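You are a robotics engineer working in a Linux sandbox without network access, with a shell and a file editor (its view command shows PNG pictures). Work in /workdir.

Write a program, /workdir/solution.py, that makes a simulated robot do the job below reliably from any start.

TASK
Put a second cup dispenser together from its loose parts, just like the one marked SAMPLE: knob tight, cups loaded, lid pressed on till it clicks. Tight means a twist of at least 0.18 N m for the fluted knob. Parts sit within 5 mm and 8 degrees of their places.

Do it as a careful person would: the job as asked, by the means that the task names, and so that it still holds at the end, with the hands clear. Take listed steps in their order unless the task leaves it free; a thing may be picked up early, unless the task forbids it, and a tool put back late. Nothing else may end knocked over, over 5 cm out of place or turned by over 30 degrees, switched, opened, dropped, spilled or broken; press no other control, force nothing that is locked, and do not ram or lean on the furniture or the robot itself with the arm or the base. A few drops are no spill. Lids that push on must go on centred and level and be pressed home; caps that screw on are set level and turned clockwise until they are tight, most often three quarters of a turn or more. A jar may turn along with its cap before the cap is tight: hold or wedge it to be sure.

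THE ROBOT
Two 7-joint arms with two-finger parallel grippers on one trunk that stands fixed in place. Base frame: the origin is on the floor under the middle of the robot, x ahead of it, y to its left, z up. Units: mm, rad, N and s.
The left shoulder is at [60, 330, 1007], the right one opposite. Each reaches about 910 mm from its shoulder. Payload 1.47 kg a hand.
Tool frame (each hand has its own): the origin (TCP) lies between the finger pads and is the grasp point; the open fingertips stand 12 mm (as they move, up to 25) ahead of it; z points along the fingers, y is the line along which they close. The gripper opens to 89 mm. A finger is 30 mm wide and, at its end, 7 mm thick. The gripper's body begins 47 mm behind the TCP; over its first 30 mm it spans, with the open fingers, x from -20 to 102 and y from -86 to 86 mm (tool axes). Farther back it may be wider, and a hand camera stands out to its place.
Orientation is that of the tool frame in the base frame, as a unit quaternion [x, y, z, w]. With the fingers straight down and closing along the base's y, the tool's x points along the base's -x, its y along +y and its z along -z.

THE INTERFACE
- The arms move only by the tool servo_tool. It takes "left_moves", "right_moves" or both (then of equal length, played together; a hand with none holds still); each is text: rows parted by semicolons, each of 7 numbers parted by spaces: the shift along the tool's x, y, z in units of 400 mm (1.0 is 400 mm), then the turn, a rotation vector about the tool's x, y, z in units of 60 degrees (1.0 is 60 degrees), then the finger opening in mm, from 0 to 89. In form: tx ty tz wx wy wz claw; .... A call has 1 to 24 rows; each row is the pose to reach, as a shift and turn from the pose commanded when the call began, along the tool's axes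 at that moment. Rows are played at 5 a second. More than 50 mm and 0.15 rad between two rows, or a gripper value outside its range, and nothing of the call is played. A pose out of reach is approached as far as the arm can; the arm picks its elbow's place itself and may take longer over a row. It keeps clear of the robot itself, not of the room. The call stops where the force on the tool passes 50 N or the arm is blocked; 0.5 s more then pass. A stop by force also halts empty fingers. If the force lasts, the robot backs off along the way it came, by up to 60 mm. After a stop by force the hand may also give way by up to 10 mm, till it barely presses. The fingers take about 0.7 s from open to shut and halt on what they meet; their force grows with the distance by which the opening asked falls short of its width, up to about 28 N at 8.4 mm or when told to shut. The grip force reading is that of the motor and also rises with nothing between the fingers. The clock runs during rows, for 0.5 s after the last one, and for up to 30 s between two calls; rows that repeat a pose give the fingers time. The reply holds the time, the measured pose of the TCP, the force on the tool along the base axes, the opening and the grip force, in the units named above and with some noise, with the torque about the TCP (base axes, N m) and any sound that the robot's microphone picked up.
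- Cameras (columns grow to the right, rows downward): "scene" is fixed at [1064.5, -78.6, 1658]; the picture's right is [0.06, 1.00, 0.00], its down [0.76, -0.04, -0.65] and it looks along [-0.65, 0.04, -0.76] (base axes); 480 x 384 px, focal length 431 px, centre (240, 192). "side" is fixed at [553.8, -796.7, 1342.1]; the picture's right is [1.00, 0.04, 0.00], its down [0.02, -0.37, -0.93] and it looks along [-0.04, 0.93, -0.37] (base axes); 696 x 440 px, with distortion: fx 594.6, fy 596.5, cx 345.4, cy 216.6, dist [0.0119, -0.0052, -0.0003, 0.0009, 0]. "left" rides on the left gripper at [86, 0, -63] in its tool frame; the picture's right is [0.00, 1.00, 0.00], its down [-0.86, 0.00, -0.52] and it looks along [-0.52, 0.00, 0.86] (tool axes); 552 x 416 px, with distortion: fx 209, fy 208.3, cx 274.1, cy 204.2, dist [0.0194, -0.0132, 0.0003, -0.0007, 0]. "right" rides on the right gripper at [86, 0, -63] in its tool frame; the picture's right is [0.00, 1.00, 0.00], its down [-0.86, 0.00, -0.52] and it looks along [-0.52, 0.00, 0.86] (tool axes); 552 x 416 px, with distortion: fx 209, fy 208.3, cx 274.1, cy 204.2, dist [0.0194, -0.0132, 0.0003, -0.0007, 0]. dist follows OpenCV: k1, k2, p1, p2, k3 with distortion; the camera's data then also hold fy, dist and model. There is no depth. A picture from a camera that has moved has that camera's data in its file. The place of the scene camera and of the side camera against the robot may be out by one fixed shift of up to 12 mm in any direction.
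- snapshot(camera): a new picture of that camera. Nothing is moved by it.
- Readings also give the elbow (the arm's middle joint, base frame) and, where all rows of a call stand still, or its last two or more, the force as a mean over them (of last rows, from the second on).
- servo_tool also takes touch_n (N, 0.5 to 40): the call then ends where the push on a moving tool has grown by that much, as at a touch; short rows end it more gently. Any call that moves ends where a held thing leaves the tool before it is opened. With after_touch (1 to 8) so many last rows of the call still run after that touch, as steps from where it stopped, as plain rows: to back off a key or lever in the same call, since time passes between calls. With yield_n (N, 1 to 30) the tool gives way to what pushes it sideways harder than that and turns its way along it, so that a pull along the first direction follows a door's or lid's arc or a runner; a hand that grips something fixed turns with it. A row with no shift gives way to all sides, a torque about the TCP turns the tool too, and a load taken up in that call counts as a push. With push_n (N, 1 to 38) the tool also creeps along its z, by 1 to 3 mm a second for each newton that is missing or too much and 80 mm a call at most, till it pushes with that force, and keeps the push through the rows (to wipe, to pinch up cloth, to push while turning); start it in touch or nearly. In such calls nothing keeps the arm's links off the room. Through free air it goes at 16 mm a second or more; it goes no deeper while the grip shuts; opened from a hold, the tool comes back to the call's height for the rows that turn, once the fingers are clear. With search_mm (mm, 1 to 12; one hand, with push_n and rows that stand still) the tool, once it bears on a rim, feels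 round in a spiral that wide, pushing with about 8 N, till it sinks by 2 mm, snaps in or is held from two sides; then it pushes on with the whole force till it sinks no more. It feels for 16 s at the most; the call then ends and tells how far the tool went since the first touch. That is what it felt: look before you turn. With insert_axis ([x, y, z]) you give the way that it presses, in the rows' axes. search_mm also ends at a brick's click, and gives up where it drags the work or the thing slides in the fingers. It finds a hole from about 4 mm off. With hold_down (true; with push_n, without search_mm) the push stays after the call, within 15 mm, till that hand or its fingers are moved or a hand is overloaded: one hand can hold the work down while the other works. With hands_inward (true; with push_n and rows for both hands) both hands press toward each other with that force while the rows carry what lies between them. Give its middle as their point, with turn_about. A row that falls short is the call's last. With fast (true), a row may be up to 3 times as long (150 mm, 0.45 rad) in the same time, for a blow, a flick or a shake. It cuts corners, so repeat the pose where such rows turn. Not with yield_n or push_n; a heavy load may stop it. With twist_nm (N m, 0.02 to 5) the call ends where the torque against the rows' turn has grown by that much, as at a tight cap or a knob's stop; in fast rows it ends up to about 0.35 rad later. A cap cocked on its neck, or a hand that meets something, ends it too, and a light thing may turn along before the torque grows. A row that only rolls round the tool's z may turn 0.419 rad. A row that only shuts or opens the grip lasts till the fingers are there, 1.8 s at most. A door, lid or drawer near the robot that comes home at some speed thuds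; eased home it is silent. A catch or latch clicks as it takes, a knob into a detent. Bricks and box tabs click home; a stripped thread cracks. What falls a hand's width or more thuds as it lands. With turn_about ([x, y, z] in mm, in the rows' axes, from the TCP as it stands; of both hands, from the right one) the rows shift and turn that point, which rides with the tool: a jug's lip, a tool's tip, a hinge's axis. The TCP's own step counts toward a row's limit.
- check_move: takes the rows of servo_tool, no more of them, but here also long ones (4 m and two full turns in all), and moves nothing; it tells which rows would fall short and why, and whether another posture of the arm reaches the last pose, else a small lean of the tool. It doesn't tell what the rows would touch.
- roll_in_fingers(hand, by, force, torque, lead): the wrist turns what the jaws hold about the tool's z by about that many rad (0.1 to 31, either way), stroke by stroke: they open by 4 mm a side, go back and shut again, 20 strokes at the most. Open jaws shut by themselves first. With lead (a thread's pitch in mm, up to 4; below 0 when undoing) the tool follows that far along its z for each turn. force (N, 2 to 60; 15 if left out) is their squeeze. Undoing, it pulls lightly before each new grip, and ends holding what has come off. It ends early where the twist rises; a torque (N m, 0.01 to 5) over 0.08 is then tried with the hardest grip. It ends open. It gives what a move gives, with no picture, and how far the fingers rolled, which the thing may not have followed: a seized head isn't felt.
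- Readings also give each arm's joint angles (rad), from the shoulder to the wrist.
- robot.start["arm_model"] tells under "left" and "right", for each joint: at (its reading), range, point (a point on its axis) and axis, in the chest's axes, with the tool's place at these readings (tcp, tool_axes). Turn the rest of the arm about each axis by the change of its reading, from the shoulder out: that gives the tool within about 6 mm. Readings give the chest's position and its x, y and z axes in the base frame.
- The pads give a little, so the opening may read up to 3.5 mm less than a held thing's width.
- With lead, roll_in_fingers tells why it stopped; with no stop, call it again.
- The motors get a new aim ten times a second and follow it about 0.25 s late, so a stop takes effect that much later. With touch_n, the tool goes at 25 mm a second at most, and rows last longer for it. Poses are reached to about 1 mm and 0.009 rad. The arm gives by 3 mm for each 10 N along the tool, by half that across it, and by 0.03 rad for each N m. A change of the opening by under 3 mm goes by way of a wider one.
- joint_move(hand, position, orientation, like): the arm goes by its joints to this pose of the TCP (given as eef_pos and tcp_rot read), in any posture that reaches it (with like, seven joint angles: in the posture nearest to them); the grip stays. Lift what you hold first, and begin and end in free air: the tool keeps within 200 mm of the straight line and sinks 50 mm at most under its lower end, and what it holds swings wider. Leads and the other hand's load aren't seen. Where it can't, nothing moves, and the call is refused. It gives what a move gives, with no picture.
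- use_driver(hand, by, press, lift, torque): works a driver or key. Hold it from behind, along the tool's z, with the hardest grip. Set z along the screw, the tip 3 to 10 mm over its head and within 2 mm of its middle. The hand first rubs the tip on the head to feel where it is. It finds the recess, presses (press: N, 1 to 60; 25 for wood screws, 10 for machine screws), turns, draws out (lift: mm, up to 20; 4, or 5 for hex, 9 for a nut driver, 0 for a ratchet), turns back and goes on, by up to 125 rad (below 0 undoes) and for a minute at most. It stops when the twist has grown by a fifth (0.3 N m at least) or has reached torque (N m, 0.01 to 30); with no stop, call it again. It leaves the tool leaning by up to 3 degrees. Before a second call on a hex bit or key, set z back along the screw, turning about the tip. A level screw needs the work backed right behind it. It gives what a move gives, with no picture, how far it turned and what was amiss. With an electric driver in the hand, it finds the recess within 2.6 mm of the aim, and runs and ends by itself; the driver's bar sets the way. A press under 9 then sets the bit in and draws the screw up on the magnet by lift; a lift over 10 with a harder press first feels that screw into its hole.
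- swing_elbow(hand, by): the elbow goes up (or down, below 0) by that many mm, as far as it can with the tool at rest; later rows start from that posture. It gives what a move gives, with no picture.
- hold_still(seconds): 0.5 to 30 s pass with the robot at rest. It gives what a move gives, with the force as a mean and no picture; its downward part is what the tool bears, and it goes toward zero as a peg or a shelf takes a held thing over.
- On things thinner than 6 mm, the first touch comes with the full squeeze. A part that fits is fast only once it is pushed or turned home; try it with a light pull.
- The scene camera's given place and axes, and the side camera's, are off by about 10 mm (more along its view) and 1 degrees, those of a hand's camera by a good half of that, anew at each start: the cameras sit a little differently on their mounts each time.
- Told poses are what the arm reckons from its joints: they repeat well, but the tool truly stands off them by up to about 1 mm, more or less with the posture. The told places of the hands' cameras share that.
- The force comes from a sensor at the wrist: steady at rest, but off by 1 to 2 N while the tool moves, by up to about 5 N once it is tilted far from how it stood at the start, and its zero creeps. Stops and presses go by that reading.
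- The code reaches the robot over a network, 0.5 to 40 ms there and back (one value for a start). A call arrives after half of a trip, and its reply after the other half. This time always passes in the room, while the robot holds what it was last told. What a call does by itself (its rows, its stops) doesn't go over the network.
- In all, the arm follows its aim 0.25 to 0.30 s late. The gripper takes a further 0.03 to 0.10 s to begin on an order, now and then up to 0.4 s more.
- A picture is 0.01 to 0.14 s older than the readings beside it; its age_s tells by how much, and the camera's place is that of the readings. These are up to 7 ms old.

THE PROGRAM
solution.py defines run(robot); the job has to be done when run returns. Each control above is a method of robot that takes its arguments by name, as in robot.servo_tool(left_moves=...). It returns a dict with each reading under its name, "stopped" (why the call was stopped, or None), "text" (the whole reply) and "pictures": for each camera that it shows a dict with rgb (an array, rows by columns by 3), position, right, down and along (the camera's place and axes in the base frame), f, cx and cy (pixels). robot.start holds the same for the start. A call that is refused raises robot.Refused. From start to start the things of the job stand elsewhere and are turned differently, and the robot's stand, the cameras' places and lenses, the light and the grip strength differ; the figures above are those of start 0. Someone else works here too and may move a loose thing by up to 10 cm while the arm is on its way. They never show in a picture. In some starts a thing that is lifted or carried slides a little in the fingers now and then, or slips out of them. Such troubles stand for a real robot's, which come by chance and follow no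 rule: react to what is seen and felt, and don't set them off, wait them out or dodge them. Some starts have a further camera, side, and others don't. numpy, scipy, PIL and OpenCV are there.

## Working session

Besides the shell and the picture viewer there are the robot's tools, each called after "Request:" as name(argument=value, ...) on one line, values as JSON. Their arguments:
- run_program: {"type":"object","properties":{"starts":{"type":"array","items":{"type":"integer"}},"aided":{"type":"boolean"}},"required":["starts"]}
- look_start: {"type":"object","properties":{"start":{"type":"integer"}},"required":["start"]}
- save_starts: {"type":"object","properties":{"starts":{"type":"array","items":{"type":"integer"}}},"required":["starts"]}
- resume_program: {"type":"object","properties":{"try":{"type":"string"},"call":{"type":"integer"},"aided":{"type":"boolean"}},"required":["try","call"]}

Start 0 reads:
time_s: 0.0
left_eef_pos: [359.4, 156.7, 1199.8]
left_tcp_rot: [0.0, 1.0, 0.0, 0.001]
left_ft_force: [0.0, 0.0, 0.0]
left_ft_torque: [0.0, 0.0, 0.0]
left_grip_width: 88.8
left_gripper_force: 0.1
left_joint angles: [0.908, -0.363, -0.272, 1.709, -0.099, 1.782, -2.51]
left_elbow: [35.8, 383.0, 1299.2]
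right_eef_pos: [334.2, -203.2, 1243.1]
right_tcp_rot: [0.0, 1.0, 0.002, 0.0]
right_ft_force: [0.0, 0.0, 0.0]
right_ft_torque: [0.0, 0.0, 0.0]
right_grip_width: 88.8
right_gripper_force: 0.1
right_joint angles: [1.283, -0.506, -0.494, 1.607, -0.248, 1.974, -2.398]
right_elbow: [55.1, -434.0, 1286.0]
chest position: [0.0, -0.0, 1007.0]
chest axes: [[1.0, 0.0004, 0.0], [-0.0004, 1.0, 0.0], [0.0, 0.0, 1.0]]
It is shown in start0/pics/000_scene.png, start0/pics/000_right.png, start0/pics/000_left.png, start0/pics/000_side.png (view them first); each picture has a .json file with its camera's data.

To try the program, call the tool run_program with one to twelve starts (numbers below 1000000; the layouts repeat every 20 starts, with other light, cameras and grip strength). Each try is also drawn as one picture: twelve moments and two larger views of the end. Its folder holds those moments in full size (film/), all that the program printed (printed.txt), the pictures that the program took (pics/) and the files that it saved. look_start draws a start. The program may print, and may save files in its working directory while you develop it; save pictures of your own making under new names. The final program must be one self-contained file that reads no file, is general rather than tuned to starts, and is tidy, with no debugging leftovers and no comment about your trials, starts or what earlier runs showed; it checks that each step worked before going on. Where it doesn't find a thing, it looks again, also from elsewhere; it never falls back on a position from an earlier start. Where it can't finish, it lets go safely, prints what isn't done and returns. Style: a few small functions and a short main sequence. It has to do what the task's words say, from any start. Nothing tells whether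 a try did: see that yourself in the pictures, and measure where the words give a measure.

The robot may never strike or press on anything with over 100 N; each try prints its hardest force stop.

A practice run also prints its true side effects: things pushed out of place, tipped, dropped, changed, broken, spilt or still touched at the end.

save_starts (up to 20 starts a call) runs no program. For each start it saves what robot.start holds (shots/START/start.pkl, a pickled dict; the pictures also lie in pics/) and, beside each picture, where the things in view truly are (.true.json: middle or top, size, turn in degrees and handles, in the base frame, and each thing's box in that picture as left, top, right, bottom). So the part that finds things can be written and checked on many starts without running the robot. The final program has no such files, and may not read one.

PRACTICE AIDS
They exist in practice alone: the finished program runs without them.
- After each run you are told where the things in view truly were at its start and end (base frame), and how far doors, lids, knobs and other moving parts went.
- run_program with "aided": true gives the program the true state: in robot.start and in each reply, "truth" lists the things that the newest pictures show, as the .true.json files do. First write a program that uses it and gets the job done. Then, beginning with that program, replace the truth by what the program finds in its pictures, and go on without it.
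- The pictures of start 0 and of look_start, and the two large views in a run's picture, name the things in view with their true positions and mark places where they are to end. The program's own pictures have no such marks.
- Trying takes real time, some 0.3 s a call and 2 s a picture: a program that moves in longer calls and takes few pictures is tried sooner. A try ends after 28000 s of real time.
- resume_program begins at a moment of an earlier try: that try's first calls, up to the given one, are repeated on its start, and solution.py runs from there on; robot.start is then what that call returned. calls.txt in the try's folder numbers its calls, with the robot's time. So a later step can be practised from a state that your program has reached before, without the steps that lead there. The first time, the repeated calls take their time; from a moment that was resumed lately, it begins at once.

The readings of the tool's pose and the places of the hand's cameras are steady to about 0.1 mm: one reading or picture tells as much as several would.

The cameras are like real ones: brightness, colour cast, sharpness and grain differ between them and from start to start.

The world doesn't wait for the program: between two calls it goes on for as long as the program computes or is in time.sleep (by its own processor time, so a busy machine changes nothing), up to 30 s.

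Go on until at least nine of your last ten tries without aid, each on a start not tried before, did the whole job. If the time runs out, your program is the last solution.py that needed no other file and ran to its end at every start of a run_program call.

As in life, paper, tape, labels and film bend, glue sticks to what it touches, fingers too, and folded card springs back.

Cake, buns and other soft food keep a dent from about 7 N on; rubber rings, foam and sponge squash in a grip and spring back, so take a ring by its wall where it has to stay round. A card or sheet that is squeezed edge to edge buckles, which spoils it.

```bash
cd /workdir && ls -laR . | head -50 && cat start0/pics/*.json; nproc; free -g; python3 -V; pip list 2>/dev/null
```

```text
.:
total 16
drwxr-xr-x  4 agent agent 4096 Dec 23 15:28 .
drwxr-xr-x 22 root  root  4096 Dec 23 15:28 ..
drwxr-xr-x  2 agent agent 4096 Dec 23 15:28 pics
drwxr-xr-x  3 agent agent 4096 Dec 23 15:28 start0

./pics:
total 8
drwxr-xr-x 2 agent agent 4096 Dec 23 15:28 .
drwxr-xr-x 4 agent agent 4096 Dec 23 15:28 ..

./start0:
total 12
drwxr-xr-x 3 agent agent 4096 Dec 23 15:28 .
drwxr-xr-x 4 agent agent 4096 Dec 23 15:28 ..
drwxr-xr-x 2 agent agent 4096 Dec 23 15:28 pics

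./start0/pics:
total 1372
drwxr-xr-x 2 agent agent   4096 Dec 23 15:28 .
drwxr-xr-x 3 agent agent   4096 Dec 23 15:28 ..
-rw-r--r-- 1 agent agent    273 Jan  1  1970 000_left.json
-rw-r--r-- 1 agent agent 340847 Jan  1  1970 000_left.png
-rw-r--r-- 1 agent agent    273 Jan  1  1970 000_right.json
-rw-r--r-- 1 agent agent 300006 Jan  1  1970 000_right.png
-rw-r--r-- 1 agent agent    196 Jan  1  1970 000_scene.json
-rw-r--r-- 1 agent agent 285545 Jan  1  1970 000_scene.png
-rw-r--r-- 1 agent agent    275 Jan  1  1970 000_side.json
-rw-r--r-- 1 agent agent 446123 Jan  1  1970 000_side.png
{"position": [272.2, 156.9, 1263.2], "right": [0.0003, 1.0, -0.0002], "down": [0.8557, -0.0002, 0.5175], "along": [0.5175, -0.0004, -0.8557], "f": 209.0, "cx": 274.1, "cy": 204.2, "fy": 208.3, "dist": [0.0194, -0.0132, 0.0003, -0.0007, 0], "model": "radial", "age_s": 0.09}{"position": [248.8, -203.3, 1305.4], "right": [0.0007, 1.0, 0.0039], "down": [0.8565, -0.0027, 0.5162], "along": [0.5162, 0.0029, -0.8565], "f": 209.0, "cx": 274.1, "cy": 204.2, "fy": 208.3, "dist": [0.0194, -0.0132, 0.0003, -0.0007, 0], "model": "radial", "age_s": 0.093}{"position": [1064.5, -78.6, 1658.0], "right": [0.0573, 0.9984, 0.0], "down": [0.7615, -0.0437, -0.6467], "along": [-0.6456, 0.0371, -0.7628], "f": 430.9, "cx": 240.0, "cy": 192.0, "age_s": 0.099}{"position": [553.8, -796.7, 1342.1], "right": [0.9991, 0.0433, 0.0], "down": [0.0161, -0.3709, -0.9285], "along": [-0.0402, 0.9277, -0.3712], "f": 594.6, "cx": 345.4, "cy": 216.6, "fy": 596.5, "dist": [0.0119, -0.0052, -0.0003, 0.0009, 0], "model": "radial", "age_s": 0.082}2
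               total        used        free      shared  buff/cache   available
Mem:               3           0           3           0           0           3
Swap:              0           0           0
Python 3.13.15
```

View /workdir/start0/pics/000_scene.png

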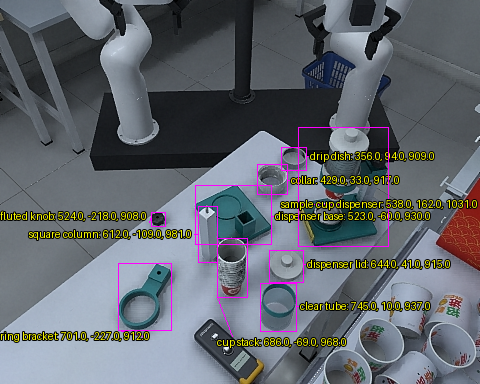

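View /workdir/start0/pics/000_right.png

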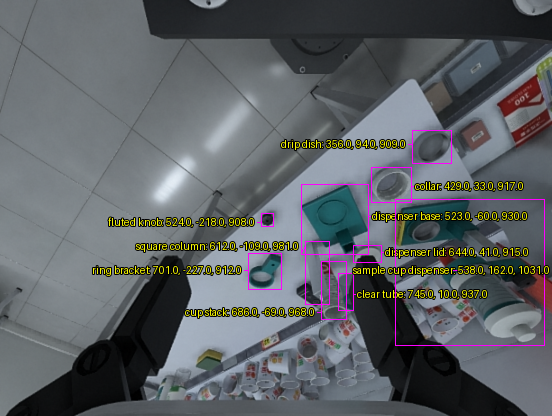

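View /workdir/start0/pics/000_left.png

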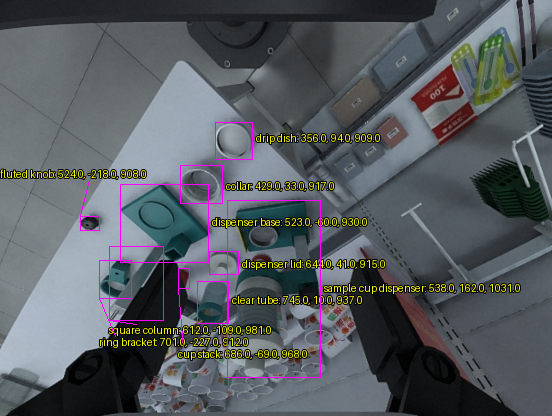

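View /workdir/start0/pics/000_side.png

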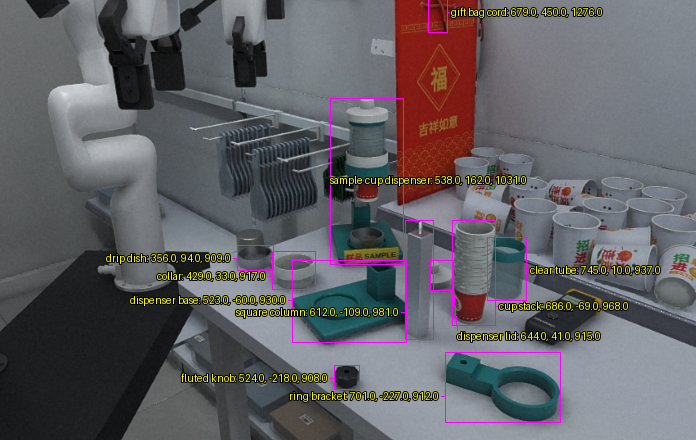

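Request:
save_starts(starts=[0,1,2,3,4,5,6,7,8,9,10,11,12,13,14,15,16,17,18,19])

```text
shots/0: start.pkl, pics/000_scene.true.json, pics/000_right.true.json, pics/000_left.true.json, pics/000_side.true.json
shots/1: start.pkl, pics/000_scene.true.json, pics/000_right.true.json, pics/000_left.true.json, pics/000_side.true.json
shots/2: start.pkl, pics/000_scene.true.json, pics/000_right.true.json, pics/000_left.true.json, pics/000_side.true.json
shots/3: start.pkl, pics/000_scene.true.json, pics/000_right.true.json, pics/000_left.true.json, pics/000_side.true.json
shots/4: start.pkl, pics/000_scene.true.json, pics/000_right.true.json, pics/000_left.true.json, pics/000_side.true.json
shots/5: start.pkl, pics/000_scene.true.json, pics/000_right.true.json, pics/000_left.true.json, pics/000_side.true.json
shots/6: start.pkl, pics/000_scene.true.json, pics/000_right.true.json, pics/000_left.true.json, pics/000_side.true.json
shots/7: start.pkl, pics/000_scene.true.json, pics/000_right.true.json, pics/000_left.true.json, pics/000_side.true.json
shots/8: start.pkl, pics/000_scene.true.json, pics/000_right.true.json, pics/000_left.true.json, pics/000_side.true.json
shots/9: start.pkl, pics/000_scene.true.json, pics/000_right.true.json, pics/000_left.true.json, pics/000_side.true.json
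shots/10: start.pkl, pics/000_scene.true.json, pics/000_right.true.json, pics/000_left.true.json, pics/000_side.true.json
shots/11: start.pkl, pics/000_scene.true.json, pics/000_right.true.json, pics/000_left.true.json, pics/000_side.true.json
shots/12: start.pkl, pics/000_scene.true.json, pics/000_right.true.json, pics/000_left.true.json, pics/000_side.true.json
shots/13: start.pkl, pics/000_scene.true.json, pics/000_right.true.json, pics/000_left.true.json, pics/000_side.true.json
shots/14: start.pkl, pics/000_scene.true.json, pics/000_right.true.json, pics/000_left.true.json, pics/000_side.true.json
shots/15: start.pkl, pics/000_scene.true.json, pics/000_right.true.json, pics/000_left.true.json, pics/000_side.true.json
shots/16: start.pkl, pics/000_scene.true.json, pics/000_right.true.json, pics/000_left.true.json, pics/000_side.true.json
shots/17: start.pkl, pics/000_scene.true.json, pics/000_right.true.json, pics/000_left.true.json, pics/000_side.true.json
shots/18: start.pkl, pics/000_scene.true.json, pics/000_right.true.json, pics/000_left.true.json, pics/000_side.true.json
shots/19: start.pkl, pics/000_scene.true.json, pics/000_right.true.json, pics/000_left.true.json, pics/000_side.true.json
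```

```bash
cd /workdir && ls -R shots | head -40; python3 -c "import numpy, scipy, cv2, PIL; print(numpy.__version__, scipy.__version__, cv2.__version__, PIL.__version__)"; python3 -c "import matplotlib; print(matplotlib.__version__)"; python3 -c "import torch"; python3 -c "import sklearn"; python3 -c "import numba"; which gcc g++ cc
```

```text
shots:
0
1
10
11
12
13
14
15
16
17
18
19
2
3
4
5
6
7
8
9

shots/0:
pics
start.pkl

shots/0/pics:
000_left.json
000_left.png
000_left.true.json
000_right.json
000_right.png
000_right.true.json
000_scene.json
000_scene.png
000_scene.true.json
000_side.json
000_side.png
000_side.true.json

2.3.5 1.16.1 4.12.0 12.3.0Traceback (most recent call last):
  File "<string>", line 1, in <module>
    import matplotlib; print(matplotlib.__version__)
    ^^^^^^^^^^^^^^^^^
ModuleNotFoundError: No module named 'matplotlib'
Traceback (most recent call last):
  File "<string>", line 1, in <module>
    import torch
ModuleNotFoundError: No module named 'torch'
Traceback (most recent call last):
  File "<string>", line 1, in <module>
    import sklearn
ModuleNotFoundError: No module named 'sklearn'
Traceback (most recent call last):
  File "<string>", line 1, in <module>
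    import numba
ModuleNotFoundError: No module named 'numba'
which: no gcc in (/usr/local/sbin:/usr/local/bin:/usr/sbin:/usr/bin:/sbin:/bin)
which: no g++ in (/usr/local/sbin:/usr/local/bin:/usr/sbin:/usr/bin:/sbin:/bin)
which: no cc in (/usr/local/sbin:/usr/local/bin:/usr/sbin:/usr/bin:/sbin:/bin)
```

```bash
cd /workdir && cat shots/0/pics/000_scene.true.json; echo; cat shots/0/pics/000_side.true.json; echo; python3 -c "
import pickle
d=pickle.load(open('shots/0/start.pkl','rb'))
for k,v in d.items():
    if k=='pictures':
        for c,p in v.items(): print(c,{kk:(vv if kk!='rgb' else vv.shape) for kk,vv in p.items()})
    else: print(k,':',v)
"; for i in $(seq 0 19); do ls shots/$i/pics | grep png | tr '\n' ' '; echo; done
```

```text
{"time_s": 0.0, "things": [{"name": "dispenser base", "centre": [523.0, -60.0, 930.0], "size": [110.0, 140.0, 61.0], "yaw": -60.0, "tilt": 0, "foot_top_z": [900.0, 961.0], "box": [195, 185, 271, 244]}, {"name": "drip dish", "centre": [356.0, 94.0, 909.0], "size": [58.0, 58.0, 18.0], "yaw": -151.0, "tilt": 0, "foot_top_z": [900.0, 918.0], "box": [281, 147, 306, 170]}, {"name": "square column", "centre": [612.0, -109.0, 981.0], "size": [22.0, 22.0, 162.0], "yaw": -45.0, "tilt": 0, "foot_top_z": [900.0, 1062.0], "box": [198, 206, 217, 262]}, {"name": "ring bracket", "centre": [701.0, -227.0, 912.0], "size": [72.0, 123.0, 24.0], "yaw": 63.0, "tilt": 0, "foot_top_z": [900.0, 924.0], "box": [118, 263, 171, 330]}, {"name": "collar", "centre": [429.0, 33.0, 917.0], "size": [67.0, 67.0, 35.0], "yaw": 65.0, "tilt": 0, "foot_top_z": [900.0, 935.0], "box": [257, 164, 287, 194]}, {"name": "clear tube", "centre": [745.0, 10.0, 937.0], "size": [58.0, 58.0, 75.0], "yaw": -81.0, "tilt": 0, "foot_top_z": [900.0, 975.0], "box": [260, 283, 296, 331]}, {"name":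 "cup stack", "centre": [686.0, -69.0, 968.0], "size": [50.0, 50.0, 136.0], "yaw": 13.0, "tilt": 0, "foot_top_z": [900.0, 1036.0], "box": [217, 238, 247, 297]}, {"name": "fluted knob", "centre": [524.0, -218.0, 908.0], "size": [28.0, 28.0, 17.0], "yaw": -151.0, "tilt": 0, "foot_top_z": [900.0, 917.0], "box": [151, 212, 165, 226]}, {"name": "dispenser lid", "centre": [644.0, 41.0, 915.0], "size": [66.0, 66.0, 30.0], "yaw": -49.0, "tilt": 0, "foot_top_z": [900.0, 930.0], "box": [269, 250, 303, 282]}, {"name": "sample cup dispenser", "centre": [538.0, 162.0, 1031.0], "size": [110.0, 142.0, 262.0], "yaw": 10.0, "tilt": 0, "foot_top_z": [900.0, 1162.0], "box": [298, 127, 388, 246]}, {"name": "gift bag cord", "centre": [679.0, 450.0, 1276.0], "corners": [[693.0, 465.0, 1233.0], [655.0, 433.0, 1311.0], [655.0, 433.0, 1311.0], [693.0, 465.0, 1233.0]], "top_z": 1311.0}]}
{"time_s": 0.0, "things": [{"name": "dispenser base", "centre": [523.0, -60.0, 930.0], "size": [110.0, 140.0, 61.0], "yaw": -60.0, "tilt": 0, "foot_top_z": [900.0, 961.0], "box": [292, 260, 406, 342]}, {"name": "drip dish", "centre": [356.0, 94.0, 909.0], "size": [58.0, 58.0, 18.0], "yaw": -151.0, "tilt": 0, "foot_top_z": [900.0, 918.0], "box": [237, 245, 273, 270]}, {"name": "square column", "centre": [612.0, -109.0, 981.0], "size": [22.0, 22.0, 162.0], "yaw": -45.0, "tilt": 0, "foot_top_z": [900.0, 1062.0], "box": [405, 220, 433, 339]}, {"name": "ring bracket", "centre": [701.0, -227.0, 912.0], "size": [72.0, 123.0, 24.0], "yaw": 63.0, "tilt": 0, "foot_top_z": [900.0, 924.0], "box": [445, 352, 560, 422]}, {"name": "collar", "centre": [429.0, 33.0, 917.0], "size": [67.0, 67.0, 35.0], "yaw": 65.0, "tilt": 0, "foot_top_z": [900.0, 935.0], "box": [272, 251, 315, 289]}, {"name": "clear tube", "centre": [745.0, 10.0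, 937.0], "size": [58.0, 58.0, 75.0], "yaw": -81.0, "tilt": 0, "foot_top_z": [900.0, 975.0], "box": [487, 237, 526, 300]}, {"name": "cup stack", "centre": [686.0, -69.0, 968.0], "size": [50.0, 50.0, 136.0], "yaw": 13.0, "tilt": 0, "foot_top_z": [900.0, 1036.0], "box": [452, 220, 495, 325]}, {"name": "fluted knob", "centre": [524.0, -218.0, 908.0], "size": [28.0, 28.0, 17.0], "yaw": -151.0, "tilt": 0, "foot_top_z": [900.0, 917.0], "box": [334, 365, 359, 389]}, {"name": "dispenser lid", "centre": [644.0, 41.0, 915.0], "size": [66.0, 66.0, 30.0], "yaw": -49.0, "tilt": 0, "foot_top_z": [900.0, 930.0], "box": [430, 260, 453, 290]}, {"name": "sample cup dispenser", "centre": [538.0, 162.0, 1031.0], "size": [110.0, 142.0, 262.0], "yaw": 10.0, "tilt": 0, "foot_top_z": [900.0, 1162.0], "box": [330, 98, 403, 264]}, {"name": "gift bag cord", "centre": [679.0, 450.0, 1276.0], "corners": [[693.0, 465.0, 1233.0], [655.0, 433.0, 1311.0], [655.0, 433.0, 1311.0], [693.0, 465.0, 1233.0]], "top_z": 1311.0, "box": [428, -10, 447, 32]}]}
stopped : None
text : time_s: 0.0
left_eef_pos: [359.4, 156.7, 1199.8]
left_tcp_rot: [0.0, 1.0, 0.0, 0.001]
left_ft_force: [0.0, 0.0, 0.0]
left_ft_torque: [0.0, 0.0, 0.0]
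left_grip_width: 88.8
left_gripper_force: 0.1
left_joint angles: [0.908, -0.363, -0.272, 1.709, -0.099, 1.782, -2.51]
left_elbow: [35.8, 383.0, 1299.2]
right_eef_pos: [334.2, -203.2, 1243.1]
right_tcp_rot: [0.0, 1.0, 0.002, 0.0]
right_ft_force: [0.0, 0.0, 0.0]
right_ft_torque: [0.0, 0.0, 0.0]
right_grip_width: 88.8
right_gripper_force: 0.1
right_joint angles: [1.283, -0.506, -0.494, 1.607, -0.248, 1.974, -2.398]
right_elbow: [55.1, -434.0, 1286.0]
chest position: [0.0, -0.0, 1007.0]
chest axes: [[1.0, 0.0004, 0.0], [-0.0004, 1.0, 0.0], [0.0, 0.0, 1.0]]
time_s : 0.0
left_eef_pos : [359.4, 156.7, 1199.8]
left_tcp_rot : [0.0, 1.0, 0.0, 0.001]
left_ft_force : [0.0, 0.0, 0.0]
left_ft_torque : [0.0, 0.0, 0.0]
left_grip_width : 88.8
left_gripper_force : 0.1
left_joint angles : [0.908, -0.363, -0.272, 1.709, -0.099, 1.782, -2.51]
left_elbow : [35.8, 383.0, 1299.2]
right_eef_pos : [334.2, -203.2, 1243.1]
right_tcp_rot : [0.0, 1.0, 0.002, 0.0]
right_ft_force : [0.0, 0.0, 0.0]
right_ft_torque : [0.0, 0.0, 0.0]
right_grip_width : 88.8
right_gripper_force : 0.1
right_joint angles : [1.283, -0.506, -0.494, 1.607, -0.248, 1.974, -2.398]
right_elbow : [55.1, -434.0, 1286.0]
chest position : [0.0, -0.0, 1007.0]
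chest axes : [[1.0, 0.0004, 0.0], [-0.0004, 1.0, 0.0], [0.0, 0.0, 1.0]]
scene {'position': array([1064.5,  -78.6, 1658. ]), 'right': array([0.0573, 0.9984, 0.    ]), 'down': array([ 0.7615, -0.0437, -0.6467]), 'along': array([-0.6456,  0.0371, -0.7628]), 'f': 430.9, 'cx': 240.0, 'cy': 192.0, 'age_s': 0.099, 'rgb': (384, 480, 3)}
right {'position': array([ 248.8, -203.3, 1305.4]), 'right': array([7.0e-04, 1.0e+00, 3.9e-03]), 'down': array([ 0.8565, -0.0027,  0.5162]), 'along': array([ 0.5162,  0.0029, -0.8565]), 'f': 209.0, 'cx': 274.1, 'cy': 204.2, 'fy': 208.3, 'dist': array([ 0.0194, -0.0132,  0.0003, -0.0007,  0.    ]), 'model': 'radial', 'age_s': 0.093, 'rgb': (416, 552, 3)}
left {'position': array([ 272.2,  156.9, 1263.2]), 'right': array([ 3.e-04,  1.e+00, -2.e-04]), 'down': array([ 8.557e-01, -2.000e-04,  5.175e-01]), 'along': array([ 5.175e-01, -4.000e-04, -8.557e-01]), 'f': 209.0, 'cx': 274.1, 'cy': 204.2, 'fy': 208.3, 'dist': array([ 0.0194, -0.0132,  0.0003, -0.0007,  0.    ]), 'model': 'radial', 'age_s': 0.09, 'rgb': (416, 552, 3)}
side {'position': array([ 553.8, -796.7, 1342.1]), 'right': array([0.9991, 0.0433, 0.    ]), 'down': array([ 0.0161, -0.3709, -0.9285]), 'along': array([-0.0402,  0.9277, -0.3712]), 'f': 594.6, 'cx': 345.4, 'cy': 216.6, 'fy': 596.5, 'dist': array([ 0.0119, -0.0052, -0.0003,  0.0009,  0.    ]), 'model': 'radial', 'age_s': 0.082, 'rgb': (440, 696, 3)}
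arm_model : {'left': {'at': [0.90844, -0.36303, -0.27245, 1.70833, -0.09879, 1.78233, -2.50926], 'range': [[-3.05433, 3.05433], [-2.02458, 2.05949], [-3.05433, 3.05433], [-0.05236, 3.15905], [-3.05433, 3.05433], [-1.65806, 3.10669], [-3.05433, 3.05433]], 'point': [[60.0, 330.0, 0.0], [60.0, 330.0, 0.0], [-4.0, 412.0, 273.9], [36.2, 383.5, 291.9], [297.7, 201.3, 439.4], [297.7, 201.3, 439.4], [359.1, 156.4, 342.5]], 'axis': [[0.0, 0.0, -1.0], [0.7885, 0.615, 0.0], [0.2184, -0.28, -0.9348], [0.6047, 0.7907, -0.0956], [-0.7886, 0.5777, -0.2106], [0.5908, 0.8068, 0.0008], [-0.001, -0.0002, 1.0]], 'slides': [False, False, False, False, False, False, False], 'tcp': [359.3, 156.5, 192.7], 'tool_axes': [[-1.0, -0.0003, -0.001], [-0.0003, 1.0, 0.0002], [0.001, 0.0002, -1.0]]}, 'right': {'at': [1.28334, -0.50562, -0.49323, 1.60762, -0.24871, 1.97362, -2.39756], 'range': [[-3.05433, 3.05433], [-2.02458, 2.05949], [-3.05433, 3.05433], [-0.05236, 3.15905], [-3.05433, 3.05433], [-1.65806, 3.10669], [-3.05433, 3.05433]], 'point': [[60.0, -330.0, 0.0], [60.0, -330.0, 0.0], [19.8, -466.1, 256.3], [55.1, -434.4, 278.7], [278.3, -255.8, 482.7], [278.3, -255.8, 482.7], [334.2, -203.9, 385.9]], 'axis': [[0.0, 0.0, 1.0], [-0.959, 0.2835, 0.0], [-0.1373, -0.4645, 0.8749], [-0.7272, 0.647, 0.2294], [0.6771, 0.6214, 0.3942], [-0.6772, 0.7358, 0.0033], [-0.0005, 0.0041, -1.0]], 'slides': [False, False, False, False, False, False, False], 'tcp': [334.1, -203.3, 236.1], 'tool_axes': [[-1.0, 0.0001, 0.0005], [0.0001, 1.0, 0.0041], [-0.0005, 0.0041, -1.0]]}}
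000_left.png 000_right.png 000_scene.png 000_side.png 
000_left.png 000_right.png 000_scene.png 000_side.png 
000_left.png 000_right.png 000_scene.png 000_side.png 
000_left.png 000_right.png 000_scene.png 000_side.png 
000_left.png 000_right.png 000_scene.png 000_side.png 
000_left.png 000_right.png 000_scene.png 000_side.png 
000_left.png 000_right.png 000_scene.png 000_side.png 
000_left.png 000_right.png 000_scene.png 000_side.png 
000_left.png 000_right.png 000_scene.png 000_side.png 
000_left.png 000_right.png 000_scene.png 000_side.png 
000_left.png 000_right.png 000_scene.png 000_side.png 
000_left.png 000_right.png 000_scene.png 000_side.png 
000_left.png 000_right.png 000_scene.png 000_side.png 
000_left.png 000_right.png 000_scene.png 000_side.png 
000_left.png 000_right.png 000_scene.png 000_side.png 
000_left.png 000_right.png 000_scene.png 000_side.png 
000_left.png 000_right.png 000_scene.png 000_side.png 
000_left.png 000_right.png 000_scene.png 000_side.png 
000_left.png 000_right.png 000_scene.png 000_side.png 
000_left.png 000_right.png 000_scene.png 000_side.png 
```

```bash
cd /workdir && mkdir -p my && cat > my/mont.py <<'E'
import cv2, numpy as np, sys
def mont(ims, cols, labels=None):
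    h=max(i.shape[0] for i in ims); w=max(i.shape[1] for i in ims)
    rows=(len(ims)+cols-1)//cols
    M=np.zeros((rows*h,cols*w,3),np.uint8)
    for k,i in enumerate(ims):
        r,c=divmod(k,cols); M[r*h:r*h+i.shape[0],c*w:c*w+i.shape[1]]=i
        if labels: cv2.putText(M,str(labels[k]),(c*w+5,r*h+20),0,0.7,(0,255,255),2)
    return M
E
python3 - <<'E'
import sys; sys.path.insert(0,'my')
from mont import *
import json,pickle
for part,(a,b) in enumerate([(0,12),(12,20)]):
    ims=[pickle.load(open(f'shots/{i}/start.pkl','rb'))['pictures']['scene']['rgb'][:,:,::-1] for i in range(a,b)]
    cv2.imwrite(f'my/scene_{part}.png',mont(ims,4,list(range(a,b))))
for i in range(20):
    T={}
    for c in ['scene','side','left','right']:
        for t in json.load(open(f'shots/{i}/pics/000_{c}.true.json'))['things']: T[t['name']]=t
    d=pickle.load(open(f'shots/{i}/start.pkl','rb'))
    print(i, d['chest position'], d['left_eef_pos'], d['right_eef_pos'], d['pictures']['scene']['position'])
    print('   ', ' | '.join(f"{n.split()[-1]} {int(t['centre'][0])},{int(t['centre'][1])} y{int(t.get('yaw',0))}" for n,t in T.items()))
    print('   ', ' | '.join(f"{'x'.join(str(int(s)) for s in t['size'])}" for n,t in T.items() if 'size' in t), T['dispenser base']['foot_top_z'])
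E
```

```text
0 [0.0, -0.0, 1007.0] [359.4, 156.7, 1199.8] [334.2, -203.2, 1243.1] [1064.5  -78.6 1658. ]
    base 523,-60 y-60 | dish 356,94 y-151 | column 612,-109 y-45 | bracket 701,-227 y63 | collar 429,33 y65 | tube 745,10 y-81 | stack 686,-69 y13 | knob 524,-218 y-151 | lid 644,41 y-49 | dispenser 538,162 y10 | cord 679,450 y0
    110x140x61 | 58x58x18 | 22x22x162 | 72x123x24 | 67x67x35 | 58x58x75 | 50x50x136 | 28x28x17 | 66x66x30 | 110x142x262 [900.0, 961.0]
1 [0.0, 0.0, 1006.9] [346.7, 181.9, 1216.2] [356.8, -161.8, 1208.9] [1203.4  -99.9 1985.3]
    base 499,25 y-44 | dish 330,92 y-102 | column 564,-58 y-55 | bracket 679,-230 y-134 | collar 440,124 y-41 | tube 544,-145 y47 | stack 716,22 y-146 | knob 432,-62 y27 | lid 625,76 y-41 | dispenser 537,233 y10
    110x140x61 | 58x58x18 | 22x22x162 | 72x123x24 | 67x67x35 | 58x58x75 | 50x50x136 | 28x28x17 | 66x66x30 | 110x142x262 [900.0, 961.0]
2 [0.0, 0.1, 1007.0] [367.3, 135.4, 1177.5] [351.9, -170.7, 1217.1] [ 481.8 -661.4 1474.8]
    base 473,-13 y52 | dish 303,30 y70 | column 535,-123 y-33 | bracket 627,-174 y72 | collar 394,107 y-129 | tube 695,-75 y129 | stack 747,1 y-30 | knob 467,-141 y-47 | lid 678,55 y-46 | dispenser 538,162 y10
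    110x140x61 | 58x58x18 | 22x22x162 | 72x123x24 | 67x67x35 | 58x58x75 | 50x50x136 | 28x28x17 | 66x66x30 | 110x142x262 [900.0, 961.0]
3 [-0.1, 0.1, 1006.7] [357.7, 158.1, 1233.7] [362.5, -146.6, 1216.6] [1143.4 -297.  1997.1]
    base 537,28 y-45 | dish 431,-35 y-36 | column 612,107 y-76 | bracket 591,-100 y-48 | collar 384,173 y50 | tube 694,65 y171 | stack 732,-191 y168 | knob 656,-25 y12 | lid 342,84 y122 | dispenser 537,233 y10
    110x140x61 | 58x58x18 | 22x22x162 | 72x123x24 | 67x67x35 | 58x58x75 | 50x50x136 | 28x28x17 | 66x66x30 | 110x142x262 [900.0, 961.0]
4 [0.0, 0.1, 1007.1] [371.6, 125.2, 1166.8] [358.0, -157.5, 1243.8] [ 834.2 -561.  1503.7]
    base 550,-10 y-90 | dish 465,227 y109 | column 561,-136 y-122 | bracket 537,-246 y-69 | collar 500,126 y-119 | tube 653,-134 y-79 | stack 427,-35 y103 | knob 506,-106 y-49 | lid 714,-28 y-106 | dispenser 694,134 y-35
    110x140x61 | 58x58x18 | 22x22x162 | 72x123x24 | 67x67x35 | 58x58x75 | 50x50x136 | 28x28x17 | 66x66x30 | 110x142x262 [900.0, 961.0]
5 [0.0, -0.3, 1006.9] [375.2, 109.9, 1165.2] [343.3, -188.6, 1184.6] [ 530.2  610.1 1515.5]
    base 499,-46 y-43 | dish 326,21 y-9 | column 642,-56 y-53 | bracket 695,-198 y-58 | collar 429,71 y-43 | tube 692,-5 y48 | stack 544,-200 y-179 | knob 384,-33 y133 | lid 622,50 y-45 | dispenser 538,162 y10
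    110x140x61 | 58x58x18 | 22x22x162 | 72x123x24 | 67x67x35 | 58x58x75 | 50x50x136 | 28x28x17 | 66x66x30 | 110x142x262 [900.0, 961.0]
6 [-0.1, -0.1, 1006.9] [364.2, 143.6, 1168.0] [375.7, -108.1, 1232.9] [1111.2 -333.1 1921.4]
    base 537,28 y-45 | dish 345,148 y-34 | column 609,-43 y-21 | bracket 644,-143 y158 | collar 452,95 y-47 | tube 716,63 y91 | stack 473,-72 y-126 | knob 374,70 y12 | lid 645,124 y-37 | dispenser 537,233 y10
    110x140x61 | 58x58x18 | 22x22x162 | 72x123x24 | 67x67x35 | 58x58x75 | 50x50x136 | 28x28x17 | 66x66x30 | 110x142x262 [900.0, 961.0]
7 [-0.1, 0.1, 1007.1] [361.9, 149.7, 1247.6] [363.3, -148.5, 1215.5] [ 297.4  631.6 1498.9]
    base 550,-10 y-90 | dish 443,114 y166 | column 546,-147 y-95 | bracket 457,-204 y-15 | collar 466,216 y-132 | tube 569,-310 y-89 | stack 608,-176 y-89 | knob 556,159 y59 | lid 702,-62 y35 | dispenser 694,134 y-35 | key 685,-230 y0
    110x140x61 | 58x58x18 | 22x22x162 | 72x123x24 | 67x67x35 | 58x58x75 | 50x50x136 | 28x28x17 | 66x66x30 | 110x142x262 [900.0, 961.0]
8 [-0.1, 0.0, 1006.9] [371.4, 124.2, 1169.4] [337.9, -197.8, 1171.9] [ 465.3 -576.6 1684.4]
    base 537,-42 y-45 | dish 383,-26 y-104 | column 637,-139 y-62 | bracket 694,-242 y-21 | collar 427,79 y-45 | tube 696,37 y-173 | stack 554,-222 y-109 | knob 325,24 y12 | lid 681,-89 y135 | dispenser 538,162 y10
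    110x140x61 | 58x58x18 | 22x22x162 | 72x123x24 | 67x67x35 | 58x58x75 | 50x50x136 | 28x28x17 | 66x66x30 | 110x142x262 [900.0, 961.0]
9 [-0.1, -0.0, 1006.6] [329.9, 211.4, 1199.4] [379.0, -98.6, 1205.5] [ 733.7  490.6 1727.7]
    base 573,64 y-45 | dish 632,-120 y-44 | column 653,-19 y-39 | bracket 724,-149 y-44 | collar 405,122 y-68 | tube 744,40 y-177 | stack 450,24 y-138 | knob 536,-65 y58 | lid 701,181 y-58 | dispenser 573,268 y10
    110x140x61 | 58x58x18 | 22x22x162 | 72x123x24 | 67x67x35 | 58x58x75 | 50x50x136 | 28x28x17 | 66x66x30 | 110x142x262 [900.0, 961.0]
10 [-0.0, -0.1, 1007.1] [345.7, 182.4, 1196.0] [351.4, -171.5, 1209.8] [1093.2  -76.8 1441.1]
    base 502,-7 y-45 | dish 327,22 y102 | column 642,-41 y-37 | bracket 552,-184 y-34 | collar 415,70 y-32 | tube 679,38 y-93 | stack 400,-119 y-88 | knob 345,140 y53 | lid 587,85 y-45 | dispenser 502,197 y10 | cord 644,485 y0 | bag 649,490 y-45
    110x140x61 | 58x58x18 | 22x22x162 | 72x123x24 | 67x67x35 | 58x58x75 | 50x50x136 | 28x28x17 | 66x66x30 | 110x142x262 | 17x249x417 [900.0, 961.0]
11 [-0.1, -0.1, 1007.1] [383.9, 77.5, 1152.1] [323.2, -221.3, 1155.5] [ 726.7 -496.3 1630.6]
    base 438,-38 y3 | dish 411,137 y89 | column 445,-155 y-122 | bracket 453,-286 y115 | collar 501,131 y-95 | tube 570,-174 y-4 | stack 651,-180 y-156 | knob 400,69 y-85 | lid 575,-63 y-70 | dispenser 644,84 y-35 | key 635,-280 y0 | key 667,-280 y0 | scanner 666,-280 y-90
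    110x140x61 | 58x58x18 | 22x22x162 | 72x123x24 | 67x67x35 | 58x58x75 | 50x50x136 | 28x28x17 | 66x66x30 | 110x142x262 | 48x127x24 [900.0, 961.0]
12 [0.1, -0.0, 1007.1] [345.8, 184.4, 1150.0] [373.4, -117.3, 1151.6] [ 320.4  656.4 1489.2]
    base 521,5 y-42 | dish 343,86 y75 | column 538,-116 y-31 | bracket 719,-177 y163 | collar 432,128 y-49 | tube 728,82 y136 | stack 676,-25 y-4 | knob 582,-88 y-179 | lid 651,124 y147 | dispenser 538,232 y10
    110x140x61 | 58x58x18 | 22x22x162 | 72x123x24 | 67x67x35 | 58x58x75 | 50x50x136 | 28x28x17 | 66x66x30 | 110x142x262 [900.0, 961.0]
13 [0.1, 0.2, 1007.1] [379.5, 97.0, 1181.3] [353.4, -168.6, 1188.1] [1245.6 -130.6 1955.3]
    base 501,-83 y-139 | dish 313,43 y-61 | column 602,-144 y-56 | bracket 640,-245 y58 | collar 401,82 y-55 | tube 700,-25 y109 | stack 720,-183 y77 | knob 616,3 y160 | lid 664,80 y-114 | dispenser 538,162 y10
    110x140x61 | 58x58x18 | 22x22x162 | 72x123x24 | 67x67x35 | 58x58x75 | 50x50x136 | 28x28x17 | 66x66x30 | 110x142x262 [900.0, 961.0]
14 [-0.0, 0.0, 1006.9] [358.7, 156.7, 1233.1] [361.5, -150.0, 1144.6] [ 705.7 -298.  1689.7]
    base 400,40 y-90 | dish 304,204 y-63 | column 453,-87 y-109 | bracket 314,-139 y170 | collar 404,152 y-81 | tube 430,-215 y64 | stack 528,-106 y64 | knob 274,89 y44 | lid 572,23 y-107 | key 535,-180 y0 | dispenser 544,184 y-35 | key 567,-180 y0 | scanner 566,-180 y-90 | cup 734,-181 y-160 | cup 737,-98 y-15 | holder 690,-12 y0
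    110x140x61 | 58x58x18 | 22x22x162 | 72x123x24 | 67x67x35 | 58x58x75 | 50x50x136 | 28x28x17 | 66x66x30 | 110x142x262 | 48x127x24 | 73x73x79 | 73x73x79 [900.0, 961.0]
15 [-0.1, -0.0, 1006.9] [363.5, 143.3, 1247.0] [347.7, -180.7, 1210.4] [ 984.9  -10.3 1692.5]
    base 550,-10 y-90 | dish 454,197 y115 | column 527,-105 y-92 | bracket 523,-224 y20 | collar 546,111 y-99 | tube 636,-134 y-133 | stack 418,-106 y65 | knob 439,73 y68 | lid 742,-107 y-140 | dispenser 694,134 y-35 | key 685,-230 y0
    110x140x61 | 58x58x18 | 22x22x162 | 72x123x24 | 67x67x35 | 58x58x75 | 50x50x136 | 28x28x17 | 66x66x30 | 110x142x262 [900.0, 961.0]
16 [-0.1, 0.1, 1006.9] [346.9, 181.5, 1235.8] [376.1, -108.8, 1198.1] [ 935.   -45.4 1673.6]
    base 447,0 y-138 | dish 372,167 y140 | column 595,6 y-62 | bracket 642,-109 y-127 | collar 620,142 y43 | tube 557,78 y-53 | stack 663,41 y-70 | knob 339,238 y88 | lid 285,110 y-79 | dispenser 502,268 y10
    110x140x61 | 58x58x18 | 22x22x162 | 72x123x24 | 67x67x35 | 58x58x75 | 50x50x136 | 28x28x17 | 66x66x30 | 110x142x262 [900.0, 961.0]
17 [-0.1, -0.1, 1007.1] [375.9, 108.3, 1238.0] [348.6, -178.2, 1206.5] [ 824.6 -461.6 1720.5]
    base 540,-55 y-46 | dish 362,9 y-63 | column 446,-107 y-63 | bracket 708,-265 y-166 | collar 434,72 y-44 | tube 745,-10 y43 | stack 670,-87 y-15 | knob 622,-189 y83 | lid 680,58 y67 | dispenser 538,162 y10
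    110x140x61 | 58x58x18 | 22x22x162 | 72x123x24 | 67x67x35 | 58x58x75 | 50x50x136 | 28x28x17 | 66x66x30 | 110x142x262 [900.0, 961.0]
18 [-0.0, 0.2, 1007.1] [374.6, 114.5, 1166.7] [434.7, -232.0, 1172.4] [1011.5 -304.  1580.9]
    base 550,-10 y-90 | dish 423,-7 y11 | column 563,-118 y-124 | bracket 516,-263 y70 | collar 522,125 y2 | tube 732,-119 y-78 | stack 646,-141 y-111 | knob 498,196 y76 | lid 704,-23 y-80 | key 685,-230 y0 | dispenser 694,134 y-35 | key 717,-230 y0 | scanner 716,-230 y-90
    110x140x61 | 58x58x18 | 22x22x162 | 72x123x24 | 67x67x35 | 58x58x75 | 50x50x136 | 28x28x17 | 66x66x30 | 110x142x262 | 48x127x24 [900.0, 961.0]
19 [0.1, 0.3, 1007.1] [313.0, 68.7, 1238.2] [341.5, -190.4, 1230.8] [ 780.5 -594.4 1604.4]
    base 545,-49 y-43 | dish 433,-125 y177 | column 549,-188 y-39 | bracket 650,-248 y116 | collar 358,3 y-66 | tube 724,-2 y-168 | stack 699,-124 y-147 | knob 426,40 y130 | lid 644,64 y-46 | dispenser 538,162 y10
    110x140x61 | 58x58x18 | 22x22x162 | 72x123x24 | 67x67x35 | 58x58x75 | 50x50x136 | 28x28x17 | 66x66x30 | 110x142x262 [900.0, 961.0]
```

View /workdir/my/scene_0.png

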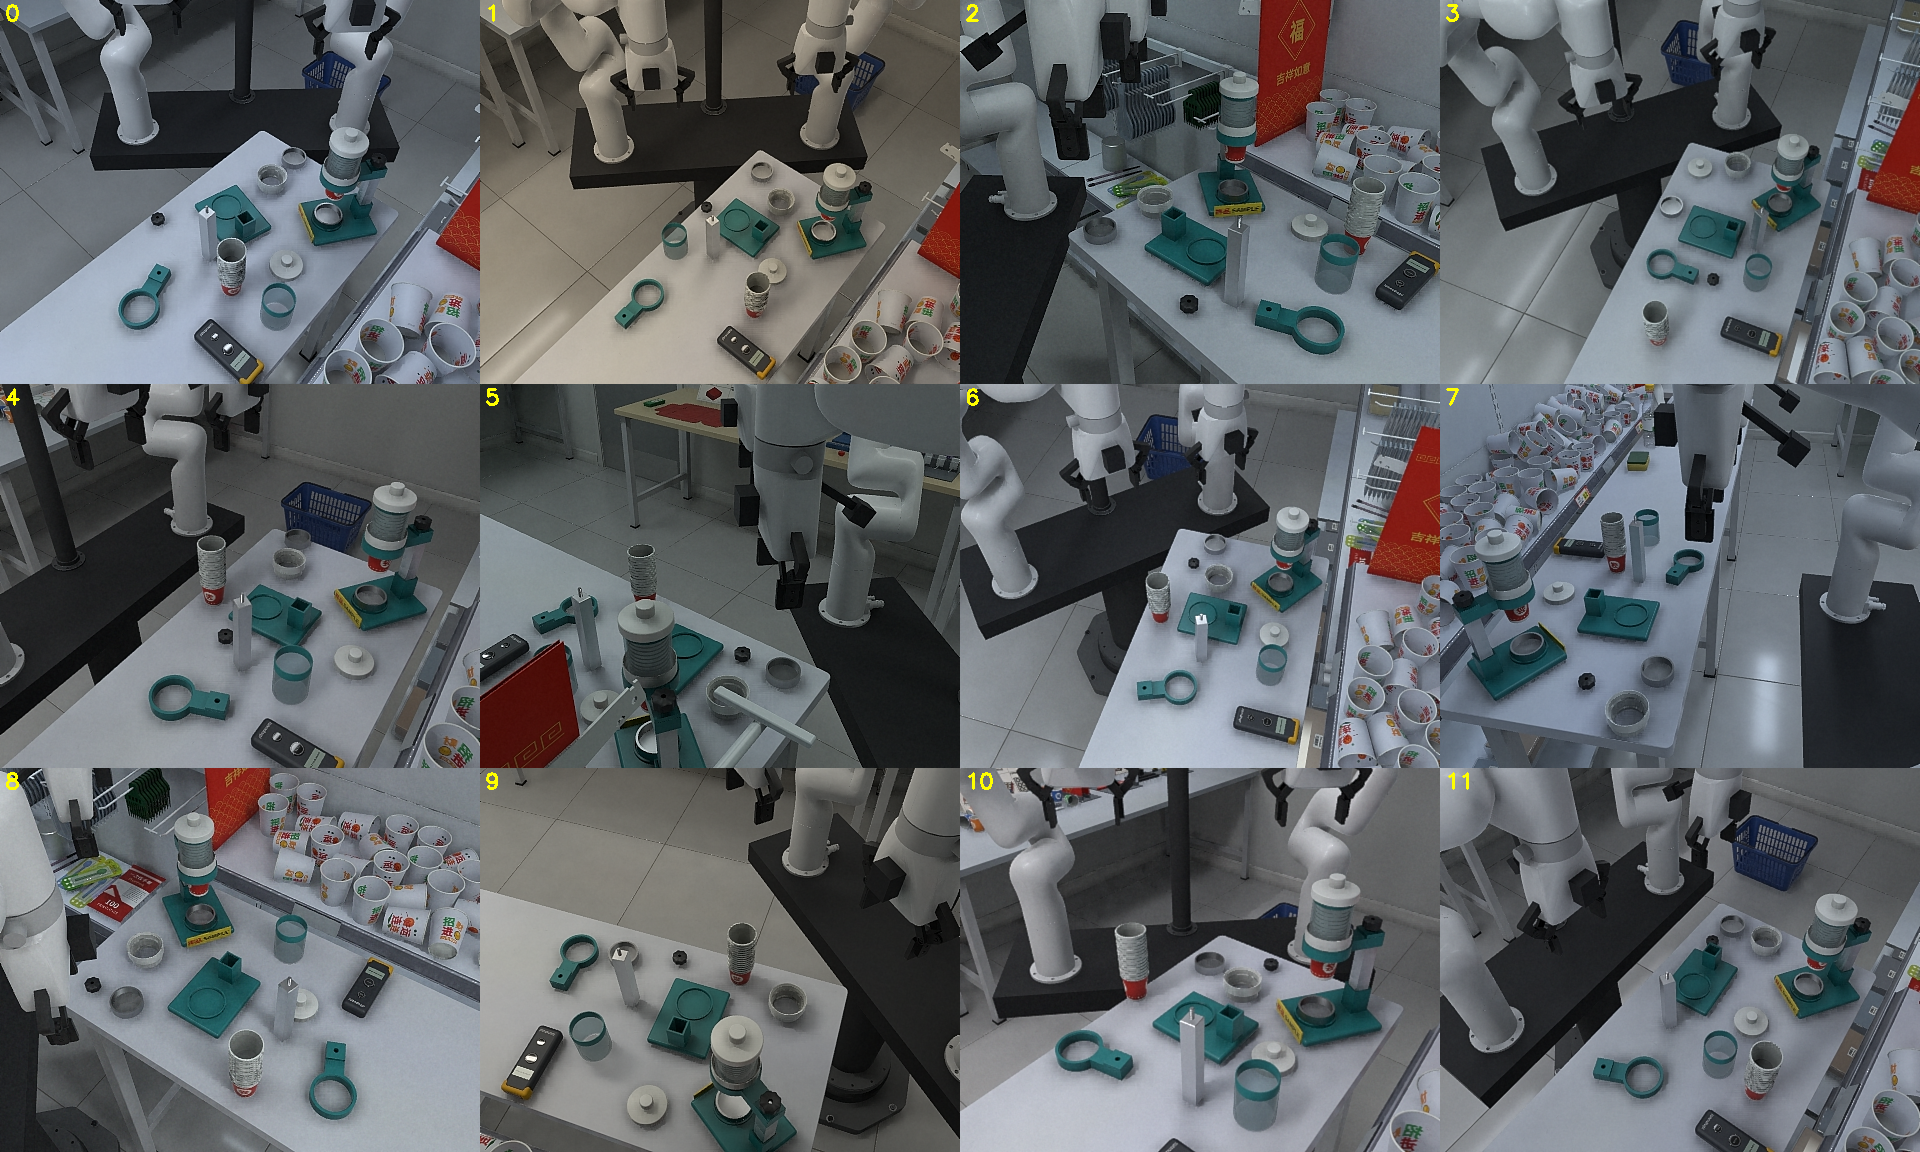

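```bash
cd /workdir && python3 - <<'E'
import sys; sys.path.insert(0,'my')
from mont import *
import json,pickle
ims=[]
for i in [0,2,4,8,10,11,14,18,19,7]:
  for c in ['side']:
    d=pickle.load(open(f'shots/{i}/start.pkl','rb'))
    im=d['pictures'][c]['rgb'][:,:,::-1]
    for t in json.load(open(f'shots/{i}/pics/000_{c}.true.json'))['things']:
        if t['name'].startswith('sample') and 'box' in t:
            l,tp,r,b=t['box']; cr=im[max(tp-5,0):b+5,max(l-5,0):r+5]
            s=min(620/cr.shape[0],380/cr.shape[1])
            ims.append(cv2.resize(cr,None,fx=s,fy=s,interpolation=cv2.INTER_CUBIC))
cv2.imwrite('my/samples.png',mont(ims,5))
E
```

```text
(no output)
```

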